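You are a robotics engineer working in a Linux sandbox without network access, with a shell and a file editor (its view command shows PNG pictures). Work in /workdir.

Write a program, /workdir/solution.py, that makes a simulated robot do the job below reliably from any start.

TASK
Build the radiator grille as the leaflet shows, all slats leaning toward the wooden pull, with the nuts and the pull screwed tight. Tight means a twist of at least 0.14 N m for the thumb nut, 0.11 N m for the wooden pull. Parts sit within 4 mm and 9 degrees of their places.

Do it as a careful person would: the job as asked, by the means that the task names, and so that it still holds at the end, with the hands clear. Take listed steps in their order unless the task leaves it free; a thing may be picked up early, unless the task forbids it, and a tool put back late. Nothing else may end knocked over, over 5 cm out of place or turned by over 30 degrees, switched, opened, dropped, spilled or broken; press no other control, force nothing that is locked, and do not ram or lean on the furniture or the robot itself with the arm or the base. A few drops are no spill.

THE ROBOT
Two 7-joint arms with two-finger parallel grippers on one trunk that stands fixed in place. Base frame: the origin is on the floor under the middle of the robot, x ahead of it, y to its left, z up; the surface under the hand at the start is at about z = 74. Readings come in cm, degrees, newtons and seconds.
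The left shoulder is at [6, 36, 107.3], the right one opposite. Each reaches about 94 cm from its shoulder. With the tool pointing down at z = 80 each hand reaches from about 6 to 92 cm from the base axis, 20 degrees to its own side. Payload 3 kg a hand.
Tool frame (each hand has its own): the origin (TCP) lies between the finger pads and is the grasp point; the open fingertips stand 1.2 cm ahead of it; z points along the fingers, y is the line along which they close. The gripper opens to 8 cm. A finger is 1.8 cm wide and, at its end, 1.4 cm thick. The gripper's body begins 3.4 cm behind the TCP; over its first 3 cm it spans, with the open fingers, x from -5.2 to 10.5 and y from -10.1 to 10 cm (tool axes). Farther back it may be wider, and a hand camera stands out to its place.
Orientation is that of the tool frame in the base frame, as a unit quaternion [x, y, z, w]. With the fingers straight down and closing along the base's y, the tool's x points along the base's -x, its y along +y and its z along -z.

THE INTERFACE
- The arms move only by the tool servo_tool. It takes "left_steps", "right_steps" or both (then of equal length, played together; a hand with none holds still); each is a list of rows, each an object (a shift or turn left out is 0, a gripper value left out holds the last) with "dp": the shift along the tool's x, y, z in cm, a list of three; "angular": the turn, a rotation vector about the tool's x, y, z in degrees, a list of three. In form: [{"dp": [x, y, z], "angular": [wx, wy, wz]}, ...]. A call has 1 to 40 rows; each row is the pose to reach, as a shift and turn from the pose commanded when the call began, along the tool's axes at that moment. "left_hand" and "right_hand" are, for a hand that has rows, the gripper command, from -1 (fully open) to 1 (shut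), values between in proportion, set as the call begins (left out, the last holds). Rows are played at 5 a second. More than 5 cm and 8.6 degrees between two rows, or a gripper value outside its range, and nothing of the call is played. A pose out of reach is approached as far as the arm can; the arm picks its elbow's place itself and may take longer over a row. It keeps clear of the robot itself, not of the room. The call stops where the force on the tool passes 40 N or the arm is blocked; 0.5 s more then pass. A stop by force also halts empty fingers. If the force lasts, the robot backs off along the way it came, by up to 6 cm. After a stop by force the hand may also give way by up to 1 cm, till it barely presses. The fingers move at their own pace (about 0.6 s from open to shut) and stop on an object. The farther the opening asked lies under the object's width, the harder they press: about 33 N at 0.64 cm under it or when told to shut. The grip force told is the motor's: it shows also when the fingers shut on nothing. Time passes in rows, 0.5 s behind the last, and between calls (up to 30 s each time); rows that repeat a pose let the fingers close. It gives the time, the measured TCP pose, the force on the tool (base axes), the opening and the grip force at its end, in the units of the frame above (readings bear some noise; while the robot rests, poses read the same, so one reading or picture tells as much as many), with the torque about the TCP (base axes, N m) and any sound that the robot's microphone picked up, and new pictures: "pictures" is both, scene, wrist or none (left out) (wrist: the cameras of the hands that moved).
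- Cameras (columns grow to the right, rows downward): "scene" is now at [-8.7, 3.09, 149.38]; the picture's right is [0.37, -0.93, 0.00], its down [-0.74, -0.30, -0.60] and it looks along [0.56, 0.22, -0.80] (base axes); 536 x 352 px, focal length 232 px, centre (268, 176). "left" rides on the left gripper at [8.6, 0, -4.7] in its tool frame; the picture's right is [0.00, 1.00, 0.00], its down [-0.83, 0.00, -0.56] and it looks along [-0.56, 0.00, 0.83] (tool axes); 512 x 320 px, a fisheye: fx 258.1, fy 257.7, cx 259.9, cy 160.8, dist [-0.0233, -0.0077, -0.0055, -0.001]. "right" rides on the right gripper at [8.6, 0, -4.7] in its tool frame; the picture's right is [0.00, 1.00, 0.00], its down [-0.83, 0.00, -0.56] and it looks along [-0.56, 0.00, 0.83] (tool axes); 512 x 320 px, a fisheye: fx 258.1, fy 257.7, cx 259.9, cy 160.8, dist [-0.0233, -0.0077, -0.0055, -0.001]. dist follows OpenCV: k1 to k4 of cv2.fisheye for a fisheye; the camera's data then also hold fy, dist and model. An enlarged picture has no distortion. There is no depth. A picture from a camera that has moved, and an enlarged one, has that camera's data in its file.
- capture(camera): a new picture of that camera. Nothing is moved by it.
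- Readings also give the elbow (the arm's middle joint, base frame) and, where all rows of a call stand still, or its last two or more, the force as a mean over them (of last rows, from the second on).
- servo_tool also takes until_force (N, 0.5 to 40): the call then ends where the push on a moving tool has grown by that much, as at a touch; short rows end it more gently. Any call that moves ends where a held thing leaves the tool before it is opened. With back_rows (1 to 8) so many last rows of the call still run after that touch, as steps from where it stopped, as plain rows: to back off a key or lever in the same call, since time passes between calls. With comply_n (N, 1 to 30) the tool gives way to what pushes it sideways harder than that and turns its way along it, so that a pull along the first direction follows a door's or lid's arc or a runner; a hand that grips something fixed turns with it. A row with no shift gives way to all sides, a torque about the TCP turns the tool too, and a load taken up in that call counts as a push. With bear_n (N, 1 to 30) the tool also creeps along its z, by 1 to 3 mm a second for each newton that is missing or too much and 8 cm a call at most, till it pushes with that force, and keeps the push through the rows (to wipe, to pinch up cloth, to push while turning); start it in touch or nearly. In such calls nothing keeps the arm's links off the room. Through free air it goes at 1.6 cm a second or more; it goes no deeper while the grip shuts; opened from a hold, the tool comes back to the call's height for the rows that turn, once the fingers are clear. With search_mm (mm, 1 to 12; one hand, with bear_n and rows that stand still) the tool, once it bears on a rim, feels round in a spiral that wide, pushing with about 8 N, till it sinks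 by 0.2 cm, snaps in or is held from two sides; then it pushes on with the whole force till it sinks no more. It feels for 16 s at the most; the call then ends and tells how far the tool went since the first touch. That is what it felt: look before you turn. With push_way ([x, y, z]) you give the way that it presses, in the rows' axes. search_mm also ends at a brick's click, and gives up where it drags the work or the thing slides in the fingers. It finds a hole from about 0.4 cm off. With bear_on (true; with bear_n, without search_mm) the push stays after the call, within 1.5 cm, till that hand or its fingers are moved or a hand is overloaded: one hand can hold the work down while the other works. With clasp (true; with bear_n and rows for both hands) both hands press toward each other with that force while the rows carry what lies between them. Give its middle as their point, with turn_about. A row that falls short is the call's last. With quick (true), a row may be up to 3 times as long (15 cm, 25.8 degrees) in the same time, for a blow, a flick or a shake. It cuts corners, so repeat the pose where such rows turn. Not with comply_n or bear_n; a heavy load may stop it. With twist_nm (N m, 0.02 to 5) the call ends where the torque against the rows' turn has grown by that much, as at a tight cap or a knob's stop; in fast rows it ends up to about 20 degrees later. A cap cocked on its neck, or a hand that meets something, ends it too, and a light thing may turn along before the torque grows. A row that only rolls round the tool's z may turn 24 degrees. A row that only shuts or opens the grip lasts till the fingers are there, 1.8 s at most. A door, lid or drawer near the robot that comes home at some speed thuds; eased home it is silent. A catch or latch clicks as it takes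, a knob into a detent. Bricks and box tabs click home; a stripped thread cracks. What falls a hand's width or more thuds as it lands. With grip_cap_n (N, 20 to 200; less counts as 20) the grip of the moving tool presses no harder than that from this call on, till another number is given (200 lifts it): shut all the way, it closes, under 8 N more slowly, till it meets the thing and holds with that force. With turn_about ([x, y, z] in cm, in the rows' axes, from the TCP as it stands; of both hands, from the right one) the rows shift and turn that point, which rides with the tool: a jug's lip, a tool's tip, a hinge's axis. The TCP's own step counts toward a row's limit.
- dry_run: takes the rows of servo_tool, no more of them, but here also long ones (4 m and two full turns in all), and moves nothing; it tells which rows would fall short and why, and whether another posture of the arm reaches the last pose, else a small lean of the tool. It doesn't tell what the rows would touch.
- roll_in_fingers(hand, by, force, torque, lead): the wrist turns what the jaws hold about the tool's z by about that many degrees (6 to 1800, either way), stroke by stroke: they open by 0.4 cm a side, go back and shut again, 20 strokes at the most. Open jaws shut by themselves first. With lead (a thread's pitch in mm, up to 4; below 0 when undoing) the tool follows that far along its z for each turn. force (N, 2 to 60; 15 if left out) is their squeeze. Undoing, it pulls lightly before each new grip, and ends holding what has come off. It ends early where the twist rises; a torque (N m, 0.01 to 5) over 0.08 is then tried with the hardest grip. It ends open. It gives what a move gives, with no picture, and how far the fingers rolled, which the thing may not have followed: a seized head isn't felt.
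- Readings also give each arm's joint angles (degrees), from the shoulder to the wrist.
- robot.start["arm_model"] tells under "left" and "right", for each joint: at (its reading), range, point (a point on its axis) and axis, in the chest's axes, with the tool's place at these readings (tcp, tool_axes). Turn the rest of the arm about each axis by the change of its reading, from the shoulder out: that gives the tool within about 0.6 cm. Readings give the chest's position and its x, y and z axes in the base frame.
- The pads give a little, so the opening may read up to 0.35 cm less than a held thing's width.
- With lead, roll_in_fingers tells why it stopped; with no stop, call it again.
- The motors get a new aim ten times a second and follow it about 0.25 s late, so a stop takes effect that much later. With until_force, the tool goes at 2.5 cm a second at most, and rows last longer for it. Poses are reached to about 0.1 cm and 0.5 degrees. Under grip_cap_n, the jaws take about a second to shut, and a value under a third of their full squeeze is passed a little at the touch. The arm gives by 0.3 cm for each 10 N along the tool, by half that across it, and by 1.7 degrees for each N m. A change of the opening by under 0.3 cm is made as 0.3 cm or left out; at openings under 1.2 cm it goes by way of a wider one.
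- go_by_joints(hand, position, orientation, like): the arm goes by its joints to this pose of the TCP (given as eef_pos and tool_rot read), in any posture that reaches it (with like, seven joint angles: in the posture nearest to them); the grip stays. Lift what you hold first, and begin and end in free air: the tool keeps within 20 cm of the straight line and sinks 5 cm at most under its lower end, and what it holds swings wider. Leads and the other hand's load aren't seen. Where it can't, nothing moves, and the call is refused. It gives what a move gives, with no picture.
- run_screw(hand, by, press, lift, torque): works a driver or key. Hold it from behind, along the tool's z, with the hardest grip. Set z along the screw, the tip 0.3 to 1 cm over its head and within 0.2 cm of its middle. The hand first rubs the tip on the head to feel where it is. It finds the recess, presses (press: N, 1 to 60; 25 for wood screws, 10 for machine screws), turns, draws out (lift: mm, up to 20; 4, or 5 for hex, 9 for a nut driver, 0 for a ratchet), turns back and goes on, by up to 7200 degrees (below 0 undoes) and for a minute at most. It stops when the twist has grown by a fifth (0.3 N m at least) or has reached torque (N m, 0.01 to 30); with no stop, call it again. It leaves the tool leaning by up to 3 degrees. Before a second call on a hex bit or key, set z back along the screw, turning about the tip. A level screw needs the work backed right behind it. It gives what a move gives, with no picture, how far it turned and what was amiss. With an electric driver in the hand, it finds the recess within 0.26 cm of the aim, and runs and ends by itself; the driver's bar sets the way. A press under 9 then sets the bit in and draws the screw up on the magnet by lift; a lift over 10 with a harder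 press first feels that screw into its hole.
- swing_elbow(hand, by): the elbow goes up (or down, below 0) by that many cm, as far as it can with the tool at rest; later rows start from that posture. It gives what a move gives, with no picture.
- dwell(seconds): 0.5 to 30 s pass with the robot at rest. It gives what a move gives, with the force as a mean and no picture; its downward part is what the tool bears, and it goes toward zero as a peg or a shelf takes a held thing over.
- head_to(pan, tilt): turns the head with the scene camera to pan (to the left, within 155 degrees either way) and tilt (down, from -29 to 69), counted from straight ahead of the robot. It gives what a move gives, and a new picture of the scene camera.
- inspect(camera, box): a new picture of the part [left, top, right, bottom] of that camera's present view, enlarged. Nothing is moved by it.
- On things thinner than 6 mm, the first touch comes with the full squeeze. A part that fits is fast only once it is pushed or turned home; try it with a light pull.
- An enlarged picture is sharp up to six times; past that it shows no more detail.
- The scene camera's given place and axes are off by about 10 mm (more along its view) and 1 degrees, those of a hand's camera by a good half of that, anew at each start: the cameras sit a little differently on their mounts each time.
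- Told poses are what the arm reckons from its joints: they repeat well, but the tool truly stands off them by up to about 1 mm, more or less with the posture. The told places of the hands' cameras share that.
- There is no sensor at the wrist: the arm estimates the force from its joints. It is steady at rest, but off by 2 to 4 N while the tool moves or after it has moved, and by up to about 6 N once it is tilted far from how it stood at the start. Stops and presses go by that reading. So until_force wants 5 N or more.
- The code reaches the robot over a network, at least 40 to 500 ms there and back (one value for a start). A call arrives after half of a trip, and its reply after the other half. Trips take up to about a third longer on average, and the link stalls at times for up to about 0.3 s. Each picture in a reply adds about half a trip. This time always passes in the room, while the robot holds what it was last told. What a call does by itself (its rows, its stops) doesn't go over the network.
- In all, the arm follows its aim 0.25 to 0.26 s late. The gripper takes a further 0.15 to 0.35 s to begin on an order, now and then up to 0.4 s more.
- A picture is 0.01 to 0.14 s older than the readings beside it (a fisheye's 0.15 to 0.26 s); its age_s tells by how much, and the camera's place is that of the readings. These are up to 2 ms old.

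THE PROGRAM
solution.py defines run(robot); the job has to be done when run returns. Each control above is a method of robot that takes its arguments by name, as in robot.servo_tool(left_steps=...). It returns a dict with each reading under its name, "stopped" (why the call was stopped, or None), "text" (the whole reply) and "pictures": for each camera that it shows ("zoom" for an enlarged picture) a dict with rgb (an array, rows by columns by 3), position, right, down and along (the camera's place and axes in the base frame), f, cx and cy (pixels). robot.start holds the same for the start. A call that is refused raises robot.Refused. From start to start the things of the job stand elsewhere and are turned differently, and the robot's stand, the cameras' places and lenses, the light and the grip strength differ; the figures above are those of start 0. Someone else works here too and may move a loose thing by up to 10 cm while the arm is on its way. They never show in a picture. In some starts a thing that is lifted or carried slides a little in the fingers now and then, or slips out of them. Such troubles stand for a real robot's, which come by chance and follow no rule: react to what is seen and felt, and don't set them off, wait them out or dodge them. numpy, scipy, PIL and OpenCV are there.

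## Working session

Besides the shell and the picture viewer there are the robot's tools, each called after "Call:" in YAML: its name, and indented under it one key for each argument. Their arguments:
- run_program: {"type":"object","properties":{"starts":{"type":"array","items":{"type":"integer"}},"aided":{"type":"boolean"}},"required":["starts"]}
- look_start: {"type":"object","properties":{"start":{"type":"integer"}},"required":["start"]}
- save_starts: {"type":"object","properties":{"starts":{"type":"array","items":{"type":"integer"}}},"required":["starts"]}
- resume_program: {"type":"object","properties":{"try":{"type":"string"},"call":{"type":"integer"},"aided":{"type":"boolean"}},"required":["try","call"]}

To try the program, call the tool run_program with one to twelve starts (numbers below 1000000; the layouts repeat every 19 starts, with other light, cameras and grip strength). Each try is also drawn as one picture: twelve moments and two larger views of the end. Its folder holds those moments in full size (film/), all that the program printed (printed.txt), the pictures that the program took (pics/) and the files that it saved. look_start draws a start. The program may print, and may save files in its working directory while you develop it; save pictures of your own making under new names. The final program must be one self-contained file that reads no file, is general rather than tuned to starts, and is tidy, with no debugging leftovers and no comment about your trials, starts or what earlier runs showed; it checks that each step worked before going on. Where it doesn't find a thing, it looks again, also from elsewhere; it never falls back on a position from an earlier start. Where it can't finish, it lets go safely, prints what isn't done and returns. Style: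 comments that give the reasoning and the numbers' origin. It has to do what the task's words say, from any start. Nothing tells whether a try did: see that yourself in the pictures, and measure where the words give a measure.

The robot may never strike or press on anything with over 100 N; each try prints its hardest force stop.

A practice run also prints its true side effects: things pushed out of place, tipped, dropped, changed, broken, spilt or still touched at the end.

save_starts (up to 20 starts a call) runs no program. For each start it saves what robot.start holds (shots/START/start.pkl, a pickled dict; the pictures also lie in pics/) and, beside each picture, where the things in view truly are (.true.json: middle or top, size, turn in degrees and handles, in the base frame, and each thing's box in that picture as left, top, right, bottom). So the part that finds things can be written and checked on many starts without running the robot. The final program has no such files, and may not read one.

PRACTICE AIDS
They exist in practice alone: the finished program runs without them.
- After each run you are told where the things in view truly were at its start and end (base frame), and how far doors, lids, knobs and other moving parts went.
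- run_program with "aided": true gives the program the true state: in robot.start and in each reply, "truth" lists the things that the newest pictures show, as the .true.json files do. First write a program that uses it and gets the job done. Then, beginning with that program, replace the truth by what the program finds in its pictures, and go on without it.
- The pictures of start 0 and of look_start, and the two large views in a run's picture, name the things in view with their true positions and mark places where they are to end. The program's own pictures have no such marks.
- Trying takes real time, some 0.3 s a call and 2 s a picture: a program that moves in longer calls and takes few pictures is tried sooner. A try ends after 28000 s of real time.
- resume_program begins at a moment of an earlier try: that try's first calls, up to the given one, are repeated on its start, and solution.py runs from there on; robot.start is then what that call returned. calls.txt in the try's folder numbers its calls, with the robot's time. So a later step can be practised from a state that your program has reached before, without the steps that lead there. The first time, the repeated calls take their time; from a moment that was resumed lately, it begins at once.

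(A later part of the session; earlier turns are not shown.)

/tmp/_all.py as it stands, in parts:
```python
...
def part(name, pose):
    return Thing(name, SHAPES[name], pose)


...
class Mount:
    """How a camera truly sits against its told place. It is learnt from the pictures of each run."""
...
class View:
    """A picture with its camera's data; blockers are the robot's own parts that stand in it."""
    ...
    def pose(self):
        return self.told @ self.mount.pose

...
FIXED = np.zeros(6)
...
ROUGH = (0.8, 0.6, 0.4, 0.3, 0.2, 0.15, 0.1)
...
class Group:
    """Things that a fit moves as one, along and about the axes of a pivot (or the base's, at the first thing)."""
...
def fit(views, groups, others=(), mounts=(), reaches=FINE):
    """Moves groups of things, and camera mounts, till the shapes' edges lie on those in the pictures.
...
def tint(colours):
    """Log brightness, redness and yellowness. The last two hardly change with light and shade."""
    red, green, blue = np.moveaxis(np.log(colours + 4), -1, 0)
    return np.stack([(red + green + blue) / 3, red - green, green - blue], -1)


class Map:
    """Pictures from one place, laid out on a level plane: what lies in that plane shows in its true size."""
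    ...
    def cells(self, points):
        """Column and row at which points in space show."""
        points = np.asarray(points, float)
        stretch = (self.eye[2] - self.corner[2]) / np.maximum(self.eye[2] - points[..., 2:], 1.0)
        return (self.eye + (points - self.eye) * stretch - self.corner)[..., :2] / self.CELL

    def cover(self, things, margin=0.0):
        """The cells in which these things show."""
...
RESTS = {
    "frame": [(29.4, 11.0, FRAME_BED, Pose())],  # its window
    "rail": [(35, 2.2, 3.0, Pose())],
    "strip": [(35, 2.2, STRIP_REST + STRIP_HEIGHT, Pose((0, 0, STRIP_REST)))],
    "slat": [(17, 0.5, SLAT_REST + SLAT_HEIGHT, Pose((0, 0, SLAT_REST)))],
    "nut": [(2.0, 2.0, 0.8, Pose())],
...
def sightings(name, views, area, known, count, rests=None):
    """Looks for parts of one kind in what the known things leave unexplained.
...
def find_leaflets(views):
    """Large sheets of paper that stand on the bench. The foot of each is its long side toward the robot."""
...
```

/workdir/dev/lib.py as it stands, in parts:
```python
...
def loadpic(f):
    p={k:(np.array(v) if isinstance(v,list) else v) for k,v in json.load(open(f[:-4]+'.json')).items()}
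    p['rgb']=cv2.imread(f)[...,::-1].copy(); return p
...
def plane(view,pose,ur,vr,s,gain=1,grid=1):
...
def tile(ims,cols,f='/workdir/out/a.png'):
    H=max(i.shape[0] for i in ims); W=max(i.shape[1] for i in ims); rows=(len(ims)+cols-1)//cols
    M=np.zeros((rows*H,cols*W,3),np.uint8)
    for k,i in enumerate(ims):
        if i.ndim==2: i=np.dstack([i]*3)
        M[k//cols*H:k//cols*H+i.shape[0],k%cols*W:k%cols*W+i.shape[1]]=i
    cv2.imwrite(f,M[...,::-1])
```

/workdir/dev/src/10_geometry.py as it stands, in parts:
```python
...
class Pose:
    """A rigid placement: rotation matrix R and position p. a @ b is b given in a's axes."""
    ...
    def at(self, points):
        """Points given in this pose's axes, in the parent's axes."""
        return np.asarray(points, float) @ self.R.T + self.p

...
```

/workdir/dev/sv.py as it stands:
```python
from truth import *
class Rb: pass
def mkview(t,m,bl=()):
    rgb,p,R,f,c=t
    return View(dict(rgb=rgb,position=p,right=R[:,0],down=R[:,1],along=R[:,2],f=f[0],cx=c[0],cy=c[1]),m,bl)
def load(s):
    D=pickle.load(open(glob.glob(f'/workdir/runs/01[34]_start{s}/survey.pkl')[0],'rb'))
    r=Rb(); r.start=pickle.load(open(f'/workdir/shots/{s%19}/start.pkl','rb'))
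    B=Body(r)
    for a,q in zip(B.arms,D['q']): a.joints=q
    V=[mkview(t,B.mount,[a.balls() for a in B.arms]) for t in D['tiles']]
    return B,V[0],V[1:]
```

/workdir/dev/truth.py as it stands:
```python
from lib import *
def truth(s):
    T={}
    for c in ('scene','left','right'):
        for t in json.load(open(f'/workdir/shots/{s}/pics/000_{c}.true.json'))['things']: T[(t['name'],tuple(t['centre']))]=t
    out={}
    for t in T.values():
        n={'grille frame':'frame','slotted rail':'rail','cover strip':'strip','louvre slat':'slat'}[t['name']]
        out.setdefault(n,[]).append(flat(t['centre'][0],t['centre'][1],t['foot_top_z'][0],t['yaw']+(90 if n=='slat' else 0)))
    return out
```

```bash
cd /workdir; cat > /tmp/a.py <<'E'
import sys,time; sys.path.insert(0,'/workdir/dev')
from sv import *
AREA=((18,-40),(92,78))
S={}
for s in range(19,38):
    B,W,V=load(s); T=truth(s%19); t=time.time()
    p,R,B.mount.bench_tint=pickle.load(open(f'/workdir/out/sm{s}.pkl','rb')); B.mount.pose=Pose(p,R)
    known=[part('frame',T['frame'][0]),*find_leaflets([W,*V])]
    for name,n in (('frame',1),('strip',2),('rail',2),('slat',11),('pull',1),('nut',4)):
        th=[part(name,p) for p in T[name]] if name in T else sightings(name,V,AREA,known,n)
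        known+=th
        M=Map(V,74+RESTS[name][0][2],AREA)
        for t in th:
            if name=='slat':
                c=M.cells(t.pose.at([(x,0,2.4) for x in np.arange(-8,8,.5)])).round().astype(int); m=np.zeros_like(M.seen); m[c[:,1],c[:,0]]=1
            else: m=M.cover([t],-0.25)
            m&=M.seen
            if m.sum()>5: S.setdefault(name,[]).append(np.percentile(M.tint[m],[15,50,85],axis=0))
for k,v in S.items():
    v=np.array(v); print(k,'p15 min',v[:,0].min(0),'median range',v[:,1].min(0),v[:,1].max(0),'p85 max',v[:,2].max(0))
B,W,V=load(35); T=truth(16); p,R,B.mount.bench_tint=pickle.load(open(f'/workdir/out/sm35.pkl','rb')); B.mount.pose=Pose(p,R)
E
python3 /tmp/a.py; ls shots/0/pics; cat > /tmp/b.py <<'E'
import sys,time; sys.path.insert(0,'/workdir/dev')
from sv import *
ims=[]
for s in (0,9):
    T=truth(s); v=View(loadpic(f'/workdir/shots/{s}/pics/000_left.png'),Mount(.6,.6))
    sl=[part('slat',p) for p in T['slat']]; fit([v],[Group(sl,FIXED)],mounts=[v.mount],reaches=ROUGH)
    c=Pose(np.mean([p.p for p in T['slat']],0)*[1,1,0]+[0,0,74.9],T['slat'][0].R)
    ims.append(plane(v,c,(-10,10),(-19,19),18,1.6,1))
tile(ims,2)
E
python3 /tmp/b.py
```

```text
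frame p15 min [-1.579  0.611  0.351] median range [-0.1    0.661  0.509] [0.101 0.71  0.616] p85 max [0.196 0.775 0.875]
strip p15 min [-0.25   0.542  0.244] median range [0.004 0.623 0.401] [0.149 0.692 0.587] p85 max [0.27  0.716 0.707]
rail p15 min [-1.989  0.292  0.109] median range [-1.123  0.387  0.21 ] [-0.287  0.463  0.306] p85 max [0.365 0.532 0.563]
slat p15 min [-1.288  0.076 -0.058] median range [-0.839  0.115 -0.048] [0.581 0.321 0.106] p85 max [0.669 0.372 0.17 ]
pull p15 min [-1.731  0.258 -0.066] median range [-1.166  0.48   0.097] [-0.464  0.59   0.213] p85 max [0.015 0.669 0.344]
nut p15 min [-1.313  0.194  0.468] median range [-0.658  0.404  0.547] [0.362 0.498 0.781] p85 max [0.437 0.591 1.012]
000_left.json
000_left.png
000_left.true.json
000_right.json
000_right.png
000_right.true.json
000_scene.json
000_scene.png
000_scene.true.json
```

View /workdir/out/a.png

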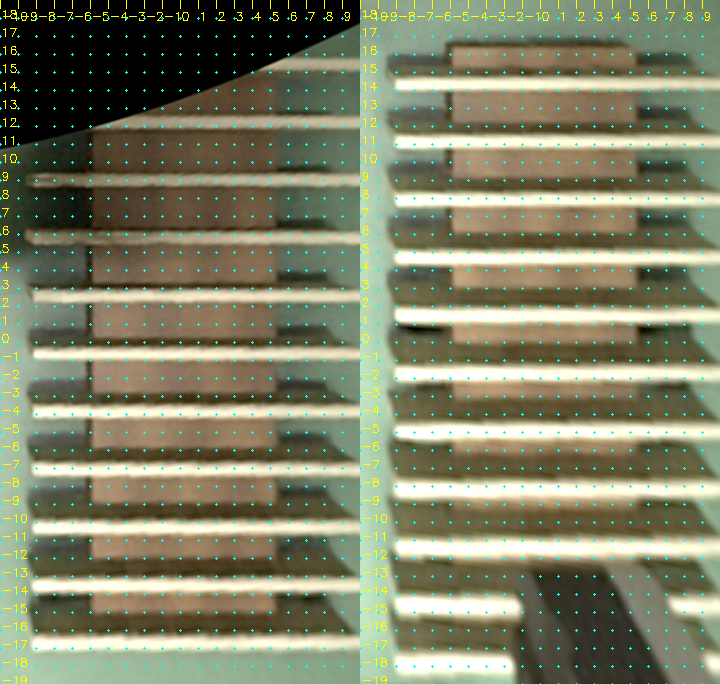

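```bash
cd /workdir; ls; ls dev dev/src; wc -l dev/src/*.py; cat dev/src/00_head.py dev/src/10_geometry.py
```

```text
dev
out
pics
runs
shots
solution.py
start0
dev:
base.py
build.py
cal1.py
cal2.py
cal3.py
cal4.py
cal5.py
kin.py
lib.py
m1.py
m2.py
mont.py
ortho.py
shapefit.py
src
sv.py
svtest.py
t1.py
t2.py
t3.py
tile.py
truth.py

dev/src:
00_head.py
10_geometry.py
15_parts.py
20_vision.py
25_find.py
30_arm.py
35_body.py
   10 dev/src/00_head.py
  186 dev/src/10_geometry.py
  142 dev/src/15_parts.py
  214 dev/src/20_vision.py
  190 dev/src/25_find.py
   83 dev/src/30_arm.py
  249 dev/src/35_body.py
 1074 total
import cv2
import numpy as np
from scipy.ndimage import uniform_filter1d
from scipy.optimize import least_squares
from scipy.spatial import ConvexHull
from scipy.spatial.transform import Rotation

import pickle  #DBG
np.set_printoptions(precision=2, suppress=True, linewidth=170)  #DBG
def log(*a): print(*[round(float(x), 2) if isinstance(x, (float, np.floating)) else x for x in a])  #DBG
# ----------------------------------------------------------------------------------------------
# Poses
# ----------------------------------------------------------------------------------------------

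X, Y, Z = np.eye(3)
DOWN = np.diag([-1.0, 1.0, -1.0])  # the tool pointing down and closing along the base's y


def turn(axis, degrees):
    """The rotation matrix for a turn about a unit axis."""
    return Rotation.from_rotvec(np.radians(degrees) * np.asarray(axis, float)).as_matrix()


def unit(v):
    return v / np.maximum(np.linalg.norm(v, axis=-1, keepdims=True), 1e-12)


def wrap(degrees, period=360.0):
    return (degrees + period / 2) % period - period / 2


def heading(v):
    return np.degrees(np.arctan2(v[1], v[0]))


class Pose:
    """A rigid placement: rotation matrix R and position p. a @ b is b given in a's axes."""

    def __init__(self, p=(0, 0, 0), R=np.eye(3)):
        self.p, self.R = np.array(p, float), np.array(R, float)

    def __matmul__(self, other):
        return Pose(self.at(other.p), self.R @ other.R)

    def inverse(self):
        return Pose(-self.R.T @ self.p, self.R.T)

    def at(self, points):
        """Points given in this pose's axes, in the parent's axes."""
        return np.asarray(points, float) @ self.R.T + self.p

    def local(self, points):
        return (np.asarray(points, float) - self.p) @ self.R

    def shifted(self, by):
        """Shifted along the parent's axes."""
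        return Pose(self.p + by, self.R)

    def stepped(self, step):
        """Shifted by step[:3] and turned by the rotation vector step[3:] (radians), in its own axes."""
        return self @ Pose(step[:3], Rotation.from_rotvec(step[3:]).as_matrix())

    def moved(self, x=0.0, y=0.0, z=0.0):
        """Shifted along its own axes."""
        return self @ Pose((x, y, z))

    def turned(self, axis, degrees):
        """Turned about one of its own axes."""
        return self @ Pose(R=turn(axis, degrees))

    def step_to(self, other):
        return np.r_[self.local(other.p), Rotation.from_matrix(self.R.T @ other.R).as_rotvec()]

    def apart(self, other):
        """Distance (cm) and angle (degrees) between two poses."""
        step = self.step_to(other)
        return np.linalg.norm(step[:3]), np.degrees(np.linalg.norm(step[3:]))

    @property
    def yaw(self):
        return heading(self.R[:, 0])


def flat(x, y, z, yaw=0.0):
    return Pose((x, y, z), turn(Z, yaw))


# ----------------------------------------------------------------------------------------------
# Shapes: what a camera can see of a part (its edges) and what the part hides (convex solids)
# ----------------------------------------------------------------------------------------------

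class Shape:
    def __init__(self):
        self.points = np.zeros((0, 3))     # samples along the edges
        self.tangents = np.zeros((0, 3))
        self.faces = np.zeros((0, 2, 3))   # on a round surface: the normals on both sides, else zeros
        self.solids = []                   # each as rows (normal, offset) of its bounding planes
        self.corners = []                  # the corners of each solid

    @property
    def bounds(self):
        corners = np.vstack(self.corners)
        return corners.min(0), corners.max(0)

    @property
    def spine(self):
        """Points along the middle line of its longest way."""
        low, high = self.bounds
        longest = np.diag(high - low)[(high - low).argmax()]
        return (low + high) / 2 + np.outer(np.linspace(-0.45, 0.45, 9), longest)

    def _add(self, points, tangents, faces=0.0):
        self.points = np.vstack([self.points, points])
        self.tangents = np.vstack([self.tangents, np.broadcast_to(tangents, points.shape)])
        self.faces = np.vstack([self.faces, np.broadcast_to(faces, (len(points), 2, 3))])

    def line(self, a, b, spacing=0.5, faces=0.0):
        a, b = np.array(a, float), np.array(b, float)
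        count = max(1, round(np.linalg.norm(b - a) / spacing))
        self._add(a + np.outer((np.arange(count) + 0.5) / count, b - a), unit(b - a), faces)

    def outline(self, corners, spacing=0.5):
        for a, b in zip(corners, [*corners[1:], corners[0]]):
            self.line(a, b, spacing)

    def circle(self, centre, radius, count=20):
        angles = np.arange(count) * 2 * np.pi / count
        out = np.c_[np.cos(angles), np.sin(angles), np.zeros(count)]
        self._add(np.asarray(centre) + radius * out, np.cross(Z, out))

    def solid(self, corners):
        self.corners.append(np.array(corners, float))
        self.solids.append(np.unique(ConvexHull(corners).equations.round(6), axis=0))

    def block(self, xs, ys, zs):
        self.solid([(x, y, z) for x in xs for y in ys for z in zs])

    def lathe(self, foot, profile, spacing=0.25, sides=32):
        """A round solid on an upright axis; profile lists (radius, height). Its contour depends on the view."""
        angles = np.arange(sides) * 2 * np.pi / sides
        out = np.c_[np.cos(angles), np.sin(angles), np.zeros(sides)]
        rings = [np.asarray(foot) + radius * out + height * Z for radius, height in profile]
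        for low, high in zip(rings, rings[1:]):
            normals = unit(np.cross(np.roll(low, -1, 0) - low, high - low))
            for k in range(sides):
                self.line(low[k], high[k], spacing, normals[[k - 1, k]])
            self.solid(np.vstack([low[::2], high[::2]]))


class Thing:
    """A shape at a pose in the base frame."""

    def __init__(self, name, shape, pose):
        self.name, self.shape, self.pose = name, shape, pose

    def hides(self, points, eye):
        """Which of the points lie behind (or inside) this thing, seen from the eye."""
        points, eye = self.pose.local(points), self.pose.local(eye)
        hidden, rays = np.zeros(len(points), bool), unit(points - eye)
        for planes, corners in zip(self.shape.solids, self.shape.corners):
            towards = unit(corners - eye)  # rays outside the cone round the solid's corners can be passed over
            middle = unit(towards.sum(0))
            cone = (towards @ middle).min()
            near = (rays @ middle >= (cone if cone > 0 else -1)) & ~hidden
            if not near.any():
                continue
            # The solid is shrunk by 0.2 mm so that it doesn't hide its own front edges.
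            out_at_point = points[near] @ planes[:, :3].T + planes[:, 3] + 0.02
            rise = eye @ planes[:, :3].T + planes[:, 3] + 0.02 - out_at_point
            cut = -out_at_point / np.where(np.abs(rise) < 1e-9, 1e-9, rise)
            enter = np.where(rise <= -1e-9, cut, 0).max(1).clip(0)
            leave = np.where(rise > -1e-9, cut, 1).min(1).clip(None, 1)
            hidden[near] = enter < leave
        return hidden


class Balls:
    """Spheres that stand for a part of the robot."""

    def __init__(self, centres, radii):
        self.centres, self.radii = np.array(centres, float), np.array(radii, float)

    def hides(self, points, eye):
        rays, towards = points - eye, self.centres - eye
        along = (rays @ towards.T / (rays ** 2).sum(1)[:, None]).clip(0, 1)
        return (np.linalg.norm(along[..., None] * rays[:, None] - towards, axis=2) < self.radii).any(1)

    def gaps(self, centres, radii):
        """The distance from each of the given spheres to the nearest of these."""
        return (np.linalg.norm(centres[..., None, :] - self.centres, axis=-1) - self.radii).min(-1) - radii


def box_distance(points, low, high):
    """Distance from points to a box along the axes; inside it, minus the depth."""
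    beyond = np.maximum(low - points, points - high)
    return np.linalg.norm(beyond.clip(0), axis=-1) + beyond.max(-1).clip(None, 0)
```

```bash
cd /workdir; cat dev/src/15_parts.py dev/src/20_vision.py
```

```text
# ----------------------------------------------------------------------------------------------
# The kit, in cm, as measured in enlarged pictures. Each part's origin is the middle of its
# underside, with x along its length. The frame's +x points to the pull, a rail's the way it leans.
# ----------------------------------------------------------------------------------------------

TABLE = 74.0                      # the work surface, from the robot's description
STUD_X, STUD_Y, STUD_TOP = 16.2, 7.4, 6.2
PULL_STUD_X, PULL_STUD_TOP = 16.7, 2.55
FRAME_BED = 1.4                   # the face that the rails lie on
BAR_HALF_LENGTH, BAR_HALF_WIDTH, BAR_HOLE = 17.5, 1.1, 0.4
RAIL_HEIGHT, STRIP_HEIGHT = 3.0, 0.8
STRIP_REST = 1.2                  # the strips wait on a stand this high
SLOTS, SLOT_PITCH, LEAN = 11, 2.6, 30.0
SLAT_HALF_LENGTH, SLAT_HALF_THICKNESS, SLAT_HEIGHT = 8.5, 0.3, 2.4
SLAT_REST = 0.6                   # the slats wait on edge in a rack, this far above the table
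NUT_RADIUS, NUT_HEIGHT = 1.1, 1.2
PULL_PROFILE = [(1.1, 0), (1.1, 1.3), (0.81, 2.05), (0.81, 2.87), (1.4, 3.3), (1.4, 4.4), (1.13, 4.66)]
PULL_HEIGHT = 4.66
PULL_SLOPE = 5.2                  # degrees; lying down, the pull rests on the rims of its foot and its head
THREAD_MM = 1.0


def slot_middle(k, height):
    """Where the middle line of slot k (0 is farthest from the pull) is at a height above the rail's underside."""
    return (k - SLOTS // 2) * SLOT_PITCH + (height - 1.8) * np.tan(np.radians(LEAN))


def frame_shape():
    shape = Shape()
    # The boards' edges are rounded, so their contours show a little inside the true corners.
    length, low, bed = 18.48, 0.08, FRAME_BED - 0.02
    for z in (low, bed):
        shape.outline([(14.73, 5.52, z), (-14.73, 5.52, z), (-14.73, -5.52, z), (14.73, -5.52, z)], 0.6)
    shape.outline([(length, 10, low), (-length, 10, low), (-length, -10, low), (length, -10, low)], 0.6)
    lip = [(8.67, bed), (8.67, 2.68), (8.99, 2.99), (10, 2.99), (10, low)]
    for side in (-1, 1):
        shape.block((-length, length), (side * 5.52, side * 10), (low, bed))
        shape.block((side * 14.73, side * length), (-10, 10), (low, bed))
        shape.solid([(x, side * y, z) for x in (-length, length) for y, z in lip])
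        shape.line((side * length, -8.67, bed), (side * length, 8.67, bed), 0.4)
        for y, z in (lip[0], lip[1], lip[3]):
            shape.line((-length, side * y, z), (length, side * y, z), 0.6)
        for end in (-1, 1):
            for (y0, z0), (y1, z1) in zip(lip, lip[1:]):
                shape.line((end * length, side * y0, z0), (end * length, side * y1, z1), 0.4)
            shape.lathe((end * STUD_X, side * STUD_Y, 0), [(0.29, 3.0), (0.29, STUD_TOP - 0.1)], 0.4, 16)
    return shape


def bar_holes(shape, height):
    for end in (-1, 1):
        shape.circle((end * STUD_X, 0, height), BAR_HOLE)


def rail_shape():
    shape = Shape()
    length, width, top, floor, half = BAR_HALF_LENGTH, BAR_HALF_WIDTH, RAIL_HEIGHT, 0.6, 0.41
    profile, teeth = [(-length, 0), (-length, top)], []
    wall = [(-length, floor), (-length, top)]
    for k in range(SLOTS):
        over = [(slot_middle(k, 2.8) - half, top), (slot_middle(k, 2.8) - half, 2.8),
                (slot_middle(k, floor) - half, floor)]
        teeth.append(wall + over)
        wall = [(slot_middle(k, floor) + half, floor), (slot_middle(k, 2.77) + half, 2.77),
                (slot_middle(k, 2.77) + half + 0.29, top)]
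        profile += over + wall
    profile += [(length, top), (length, 0)]
    for tooth in [*teeth, wall + [(length, top), (length, floor)]]:
        shape.solid([(x, y, z) for x, z in tooth for y in (-width, width)])
    shape.block((-length, length), (-width, width), (0, floor))
    for y in (-width, width):
        shape.outline([(x, y, z) for x, z in profile], 0.6)
    for x, z in profile:
        if z in (0, top):
            shape.line((x, -width, z), (x, width, z), 0.45)
    bar_holes(shape, top)
    return shape


def strip_shape():
    shape = Shape()
    length, width = BAR_HALF_LENGTH, BAR_HALF_WIDTH - 0.01
    shape.block((-length, length), (-width, width), (0, STRIP_HEIGHT))
    for z in (0, STRIP_HEIGHT):
        for side in (-1, 1):
            shape.line((-length, side * width, z), (length, side * width, z), 0.6)
            shape.line((side * length, -width, z), (side * length, width, z), 0.25)
    bar_holes(shape, STRIP_HEIGHT)
    return shape


def slat_shape():
    shape = Shape()
    length, half, top, bevel = SLAT_HALF_LENGTH, SLAT_HALF_THICKNESS, SLAT_HEIGHT, 0.1
    section = [(half, bevel), (half, top - bevel), (half - bevel, top), (bevel - half, top),
               (-half, top - bevel), (-half, bevel), (bevel - half, 0), (half - bevel, 0)]
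    shape.solid([(x, y, z) for x in (-length, length) for y, z in section])
    for side in (-1, 1):
        for z in (bevel, top - bevel):
            shape.line((-length, side * half, z), (length, side * half, z), 0.5)
        for z in (0, top):
            shape.line((side * length, bevel - half, z), (side * length, half - bevel, z), 0.07)
        for y in (-half, half):
            shape.line((side * length, y, bevel), (side * length, y, top - bevel), 0.3)
    return shape


def nut_shape():
    shape = Shape()
    shape.lathe((0, 0, 0), [(NUT_RADIUS, 0.1), (NUT_RADIUS, NUT_HEIGHT - 0.1)], 0.15)
    shape.lathe((0, 0, 0), [(1.0, NUT_HEIGHT - 0.11), (1.0, NUT_HEIGHT)], 1.0)
    shape.circle((0, 0, NUT_HEIGHT), 0.3, 24)
    for z in (0.1, NUT_HEIGHT - 0.1):
        shape.circle((0, 0, z), NUT_RADIUS, 40)
    return shape


def pull_shape():
    shape = Shape()
    shape.lathe((0, 0, 0), PULL_PROFILE, 0.15)
    for radius, z in (PULL_PROFILE[0], *PULL_PROFILE[4:]):
        shape.circle((0, 0, z), radius, 32)
    shape.circle((0, 0, 0), 0.3, 10)
    return shape


def leaflet_shape():
    """An A3 sheet; its origin is the middle of its foot, and x points behind it."""
    shape = Shape()
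    shape.block((0, 0.3), (-21, 21), (0, 29.7))
    shape.outline([(0, -21, 0), (0, 21, 0), (0, 21, 29.7), (0, -21, 29.7)], 1.0)
    return shape


SHAPES = {"frame": frame_shape(), "rail": rail_shape(), "strip": strip_shape(), "slat": slat_shape(),
          "nut": nut_shape(), "pull": pull_shape(), "leaflet": leaflet_shape()}


def part(name, pose):
    return Thing(name, SHAPES[name], pose)


# ----------------------------------------------------------------------------------------------
# Pictures, and fitting shapes to their edges
# ----------------------------------------------------------------------------------------------

class Mount:
    """How a camera truly sits against its told place. It is learnt from the pictures of each run."""

    def __init__(self, shift_cm, turn_degrees):
        self.pose = self.anchor = Pose()
        self.spread = np.r_[[shift_cm] * 3, [np.radians(turn_degrees)] * 3]
        self.bench_tint = None  # the bench top's colour in this camera, which carries its colour cast

    def step(self, step):
        self.pose = self.pose.stepped(step)


class View:
    """A picture with its camera's data; blockers are the robot's own parts that stand in it."""

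    def __init__(self, picture, mount, blockers=()):
        self.rgb = picture["rgb"].astype(np.float32)
        axes = np.column_stack([picture["right"], picture["down"], picture["along"]])
        self.told = Pose(picture["position"], Rotation.from_matrix(axes).as_matrix())
        self.focal = np.array([picture["f"], picture.get("fy", picture["f"])])
        self.centre = np.array([picture["cx"], picture["cy"]])
        self.fisheye = picture.get("dist")
        self.mount, self.blockers = mount, list(blockers)

    @property
    def pose(self):
        return self.told @ self.mount.pose

    def project(self, points):
        """Pixel places (column, row); points behind the camera come out far off the picture."""
        local = self.pose.local(points)
        across, depth = local[..., :2], local[..., 2:]
        if self.fisheye is None:
            plane = across / np.maximum(depth, 1e-3)
        else:
            radius = np.linalg.norm(across, axis=-1, keepdims=True) + 1e-9
            angle = np.minimum(np.arctan2(radius, depth), 1.3)
            bend = 1 + sum(k * angle ** (2 * n + 2) for n, k in enumerate(self.fisheye))
            plane = across / radius * angle * bend
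        return plane * self.focal + self.centre - PIXEL_CENTRE

    def holds(self, pixels, margin=3):
        size = np.array(self.rgb.shape[1::-1])
        inside = ((pixels >= margin) & (pixels <= size - 1 - margin)).all(-1)
        if self.fisheye is not None:  # the lens's image circle ends about 57 degrees off its axis
            inside &= np.linalg.norm((pixels - self.centre) / self.focal, axis=-1) < 0.94
        return inside

    def clear_of(self, points, things=()):
        """Which points are hidden neither by the robot nor by the given things."""
        clear, eye = np.ones(len(points), bool), self.pose.p
        for thing in [*things, *self.blockers]:
            if clear.any():
                clear[clear] = ~thing.hides(points[clear], eye)
        return clear

    def sees(self, points, things=()):
        seen = self.holds(self.project(points))
        seen[seen] = self.clear_of(points[seen], things)
        return seen

    def colours(self, pixels):
        """Colours at an array (rows, columns, 2) of pixel places."""
        return cv2.remap(self.rgb, pixels.astype(np.float32), None, cv2.INTER_LINEAR,
                         borderMode=cv2.BORDER_REPLICATE)

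    def pixels_per_cm(self, point):
        return self.focal[0] / np.linalg.norm(point - self.pose.p)


class Edges:
    """The samples of a thing's edges that one view can see."""

    def __init__(self, view, thing, others):
        shape, pose = thing.shape, thing.pose
        to_eye = pose.local(view.pose.p) - shape.points
        facing = np.einsum("nfk,nk->nf", shape.faces, to_eye)
        keep = facing[:, 0] * facing[:, 1] <= 0
        keep &= np.abs((unit(to_eye) * shape.tangents).sum(1)) < 0.97  # edges seen end on have no direction
        keep[keep] = view.sees(pose.at(shape.points[keep]), [thing, *others])
        self.view, self.thing = view, thing
        self.points, self.tangents = shape.points[keep], shape.tangents[keep]

    def in_picture(self):
        """Pixel places, the edges' normals there, and how far a sample crosses its edge per cm of shift."""
        points = self.thing.pose.at(self.points)
        pixels = self.view.project(points)
        slopes = np.stack([(self.view.project(points + 1e-3 * axis) - pixels) / 1e-3 for axis in (X, Y, Z)], -1)
        along = unit(np.einsum("nij,nj->ni", slopes, self.tangents @ self.thing.pose.R.T))
        normals = np.c_[-along[:, 1], along[:, 0]]
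        return pixels, normals, np.einsum("ni,nij->nj", normals, slopes)

    def contrast(self, pixels, normals, offsets):
        """Edge strength along each normal, relative to the local brightness, so that shade doesn't matter."""
        along = np.c_[normals[:, 1], -normals[:, 0]]
        steps = np.r_[offsets[0] - 1, offsets[0] - 0.5, offsets, offsets[-1] + 0.5, offsets[-1] + 1]
        places = pixels[:, None] + steps[None, :, None] * normals[:, None]
        colours = sum(self.view.colours(places + k * along[:, None]) for k in (-2, -1, 0, 1, 2)) / 5
        change = colours[:, 4:] + colours[:, 3:-1] - colours[:, 1:-3] - colours[:, :-4]
        level = uniform_filter1d(colours.mean(2), 13, axis=1)[:, 2:-2]
        return np.linalg.norm(change, axis=2) / (level + 15)

    def measure(self, reach_cm):
        """For each sample: pixels from the model's edge to the picture's, its weight, and in_picture's slopes."""
        pixels, normals, slopes = self.in_picture()
        reach = np.maximum(reach_cm * np.linalg.norm(slopes, axis=1), 2.0)
        half = min(np.ceil(reach.max()), 60)
        offsets = np.arange(-half, half + 0.25, 0.5)
        strength = self.contrast(pixels, normals, offsets)
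        peak = np.zeros_like(strength)
        middle = strength[:, 1:-1]
        peak[:, 1:-1] = middle * ((middle >= strength[:, :-2]) & (middle > strength[:, 2:]))
        nearness = np.clip(1 - (offsets / reach[:, None]) ** 2, 0, None)
        best = (peak / (peak + 0.5) * nearness).argmax(1).clip(1, len(offsets) - 2)
        rows = np.arange(len(best))
        before, top, after = (strength[rows, best + k] for k in (-1, 0, 1))
        gap = offsets[best] + 0.25 * (before - after) / np.minimum(before - 2 * top + after, -1e-6)
        found = peak[rows, best] * (nearness[rows, best] > 0)
        return np.where(found > 0, gap, 0), np.clip((found - EDGE_FAINT) / EDGE_CLEAR, 0, 1), slopes


PIXEL_CENTRE = 0.5   # the cameras' cx and cy count from a pixel's corner, arrays from its middle
EDGE_FAINT = 0.08    # edge strength that grain alone reaches
EDGE_CLEAR = 0.25    # this much more, and an edge counts in full

# How far a fit may move a thing along and about three axes (cm, radians); 0 keeps that freedom fixed.
FIXED = np.zeros(6)
ON_TABLE = np.array([3, 3, 0, 0, 0, 0.3])
LEVEL = np.array([3, 3, 1, 0, 0, 0.3])
FREE = np.array([3, 3, 3, 0.3, 0.3, 0.3])
# How far from the model's edges (cm) a fit looks for the picture's, round by round.
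ROUGH = (0.8, 0.6, 0.4, 0.3, 0.2, 0.15, 0.1)
FINE = (0.35, 0.25, 0.15, 0.1, 0.1)


class Group:
    """Things that a fit moves as one, along and about the axes of a pivot (or the base's, at the first thing)."""

    def __init__(self, things, spread, pivot=None):
        self.things, self.spread = things, spread
        self.pose = self.anchor = pivot or Pose(things[0].pose.p)
        self.places = [self.pose.inverse() @ thing.pose for thing in things]

    def step(self, step):
        self.pose = self.pose.stepped(step)
        for thing, place in zip(self.things, self.places):
            thing.pose = self.pose @ place


def fit(views, groups, others=(), mounts=(), reaches=FINE):
    """Moves groups of things, and camera mounts, till the shapes' edges lie on those in the pictures.

    Each round looks for edges within one of the reaches and solves a robust least-squares problem.
    Returns, for each group, the share of its visible edge samples that have an edge where they should.
    """
    movers = [*groups, *mounts]
    things = list(dict.fromkeys([*(thing for group in groups for thing in group.things), *others]))
    prior = 1 / np.maximum(np.concatenate([mover.spread for mover in movers]), 1e-7) ** 2
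    for round_, reach in enumerate(reaches):
        if round_ % 3 == 0:  # what hides what changes little from round to round
            all_edges = [(k, Edges(view, thing, [other for other in things if other is not thing]))
                         for view in views for k, group in enumerate(groups) for thing in group.things]
        rows, gaps, weights, scales, owners = [], [], [], [], []
        for k, edges in all_edges:
            if len(edges.points) < 3:
                continue
            gap, weight, slopes = edges.measure(reach)
            row, view, points = np.zeros((len(gap), len(prior))), edges.view, edges.thing.pose.at(edges.points)
            for mover, axes, sign in ((groups[k], groups[k].pose, 1), (view.mount, view.pose, -1)):
                if mover in movers:
                    own, column = slopes @ axes.R, 6 * movers.index(mover)
                    row[:, column:column + 6] = sign * np.c_[own, np.cross(axes.local(points), own)]
            # Gaps are judged in cm at the thing, but never finer than the pixels allow.
            per_cm = np.maximum(np.linalg.norm(slopes, axis=1), 1e-6)
            sigma = np.hypot(0.02 * per_cm, 0.4)
            rows.append(row / sigma[:, None])
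            gaps.append(gap / sigma)
            weights.append(weight)
            scales.append(np.maximum(reach * per_cm / 4, 0.6) / sigma)
            owners.append(np.full(len(gap), k))
        if not rows:
            return [0.0] * len(groups)
        rows, gaps, weights, scales, owners = map(np.concatenate, (rows, gaps, weights, scales, owners))
        moved = np.concatenate([mover.anchor.step_to(mover.pose) for mover in movers])
        step = np.zeros(len(prior))
        for widen in (3, 2, 1, 1, 1):
            # Neighbouring samples share their errors, so about ten of them count as one against the prior.
            w = 0.1 * weights / (1 + ((gaps - rows @ step) / (scales * widen)) ** 2) ** 2
            step = np.linalg.solve(rows.T @ (rows * w[:, None]) + np.diag(prior), rows.T @ (w * gaps) - prior * moved)
        for k, mover in enumerate(movers):
            mover.step(step[6 * k:6 * k + 6])
    hit = (weights > 0.2) * (np.abs(gaps - rows @ step) < 2.2)
    return [hit[owners == k].mean() if (owners == k).sum() >= 12 else 0.0 for k in range(len(groups))]


def align(views, sightings, group):
    """First guess of a camera's mount: it has to bring each view's own sighting of a thing to one true place."""
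    mount, thing = views[0].mount, group.things[0]
    corners = np.vstack(thing.shape.corners)[::16]
    wanted = [view.project(pose.at(corners)) for view, pose in zip(views, sightings)]
    spread = np.r_[mount.spread, group.spread]

    def misses(scaled):
        mount.pose, group.pose = mount.anchor, group.anchor
        mount.step((scaled * spread)[:6])
        group.step((scaled * spread)[6:])
        shown = [view.project(thing.pose.at(corners)) - pixels for view, pixels in zip(views, wanted)]
        return np.r_[np.ravel(shown) / 3, scaled]

    misses(least_squares(misses, np.zeros(12), loss="soft_l1").x)
```

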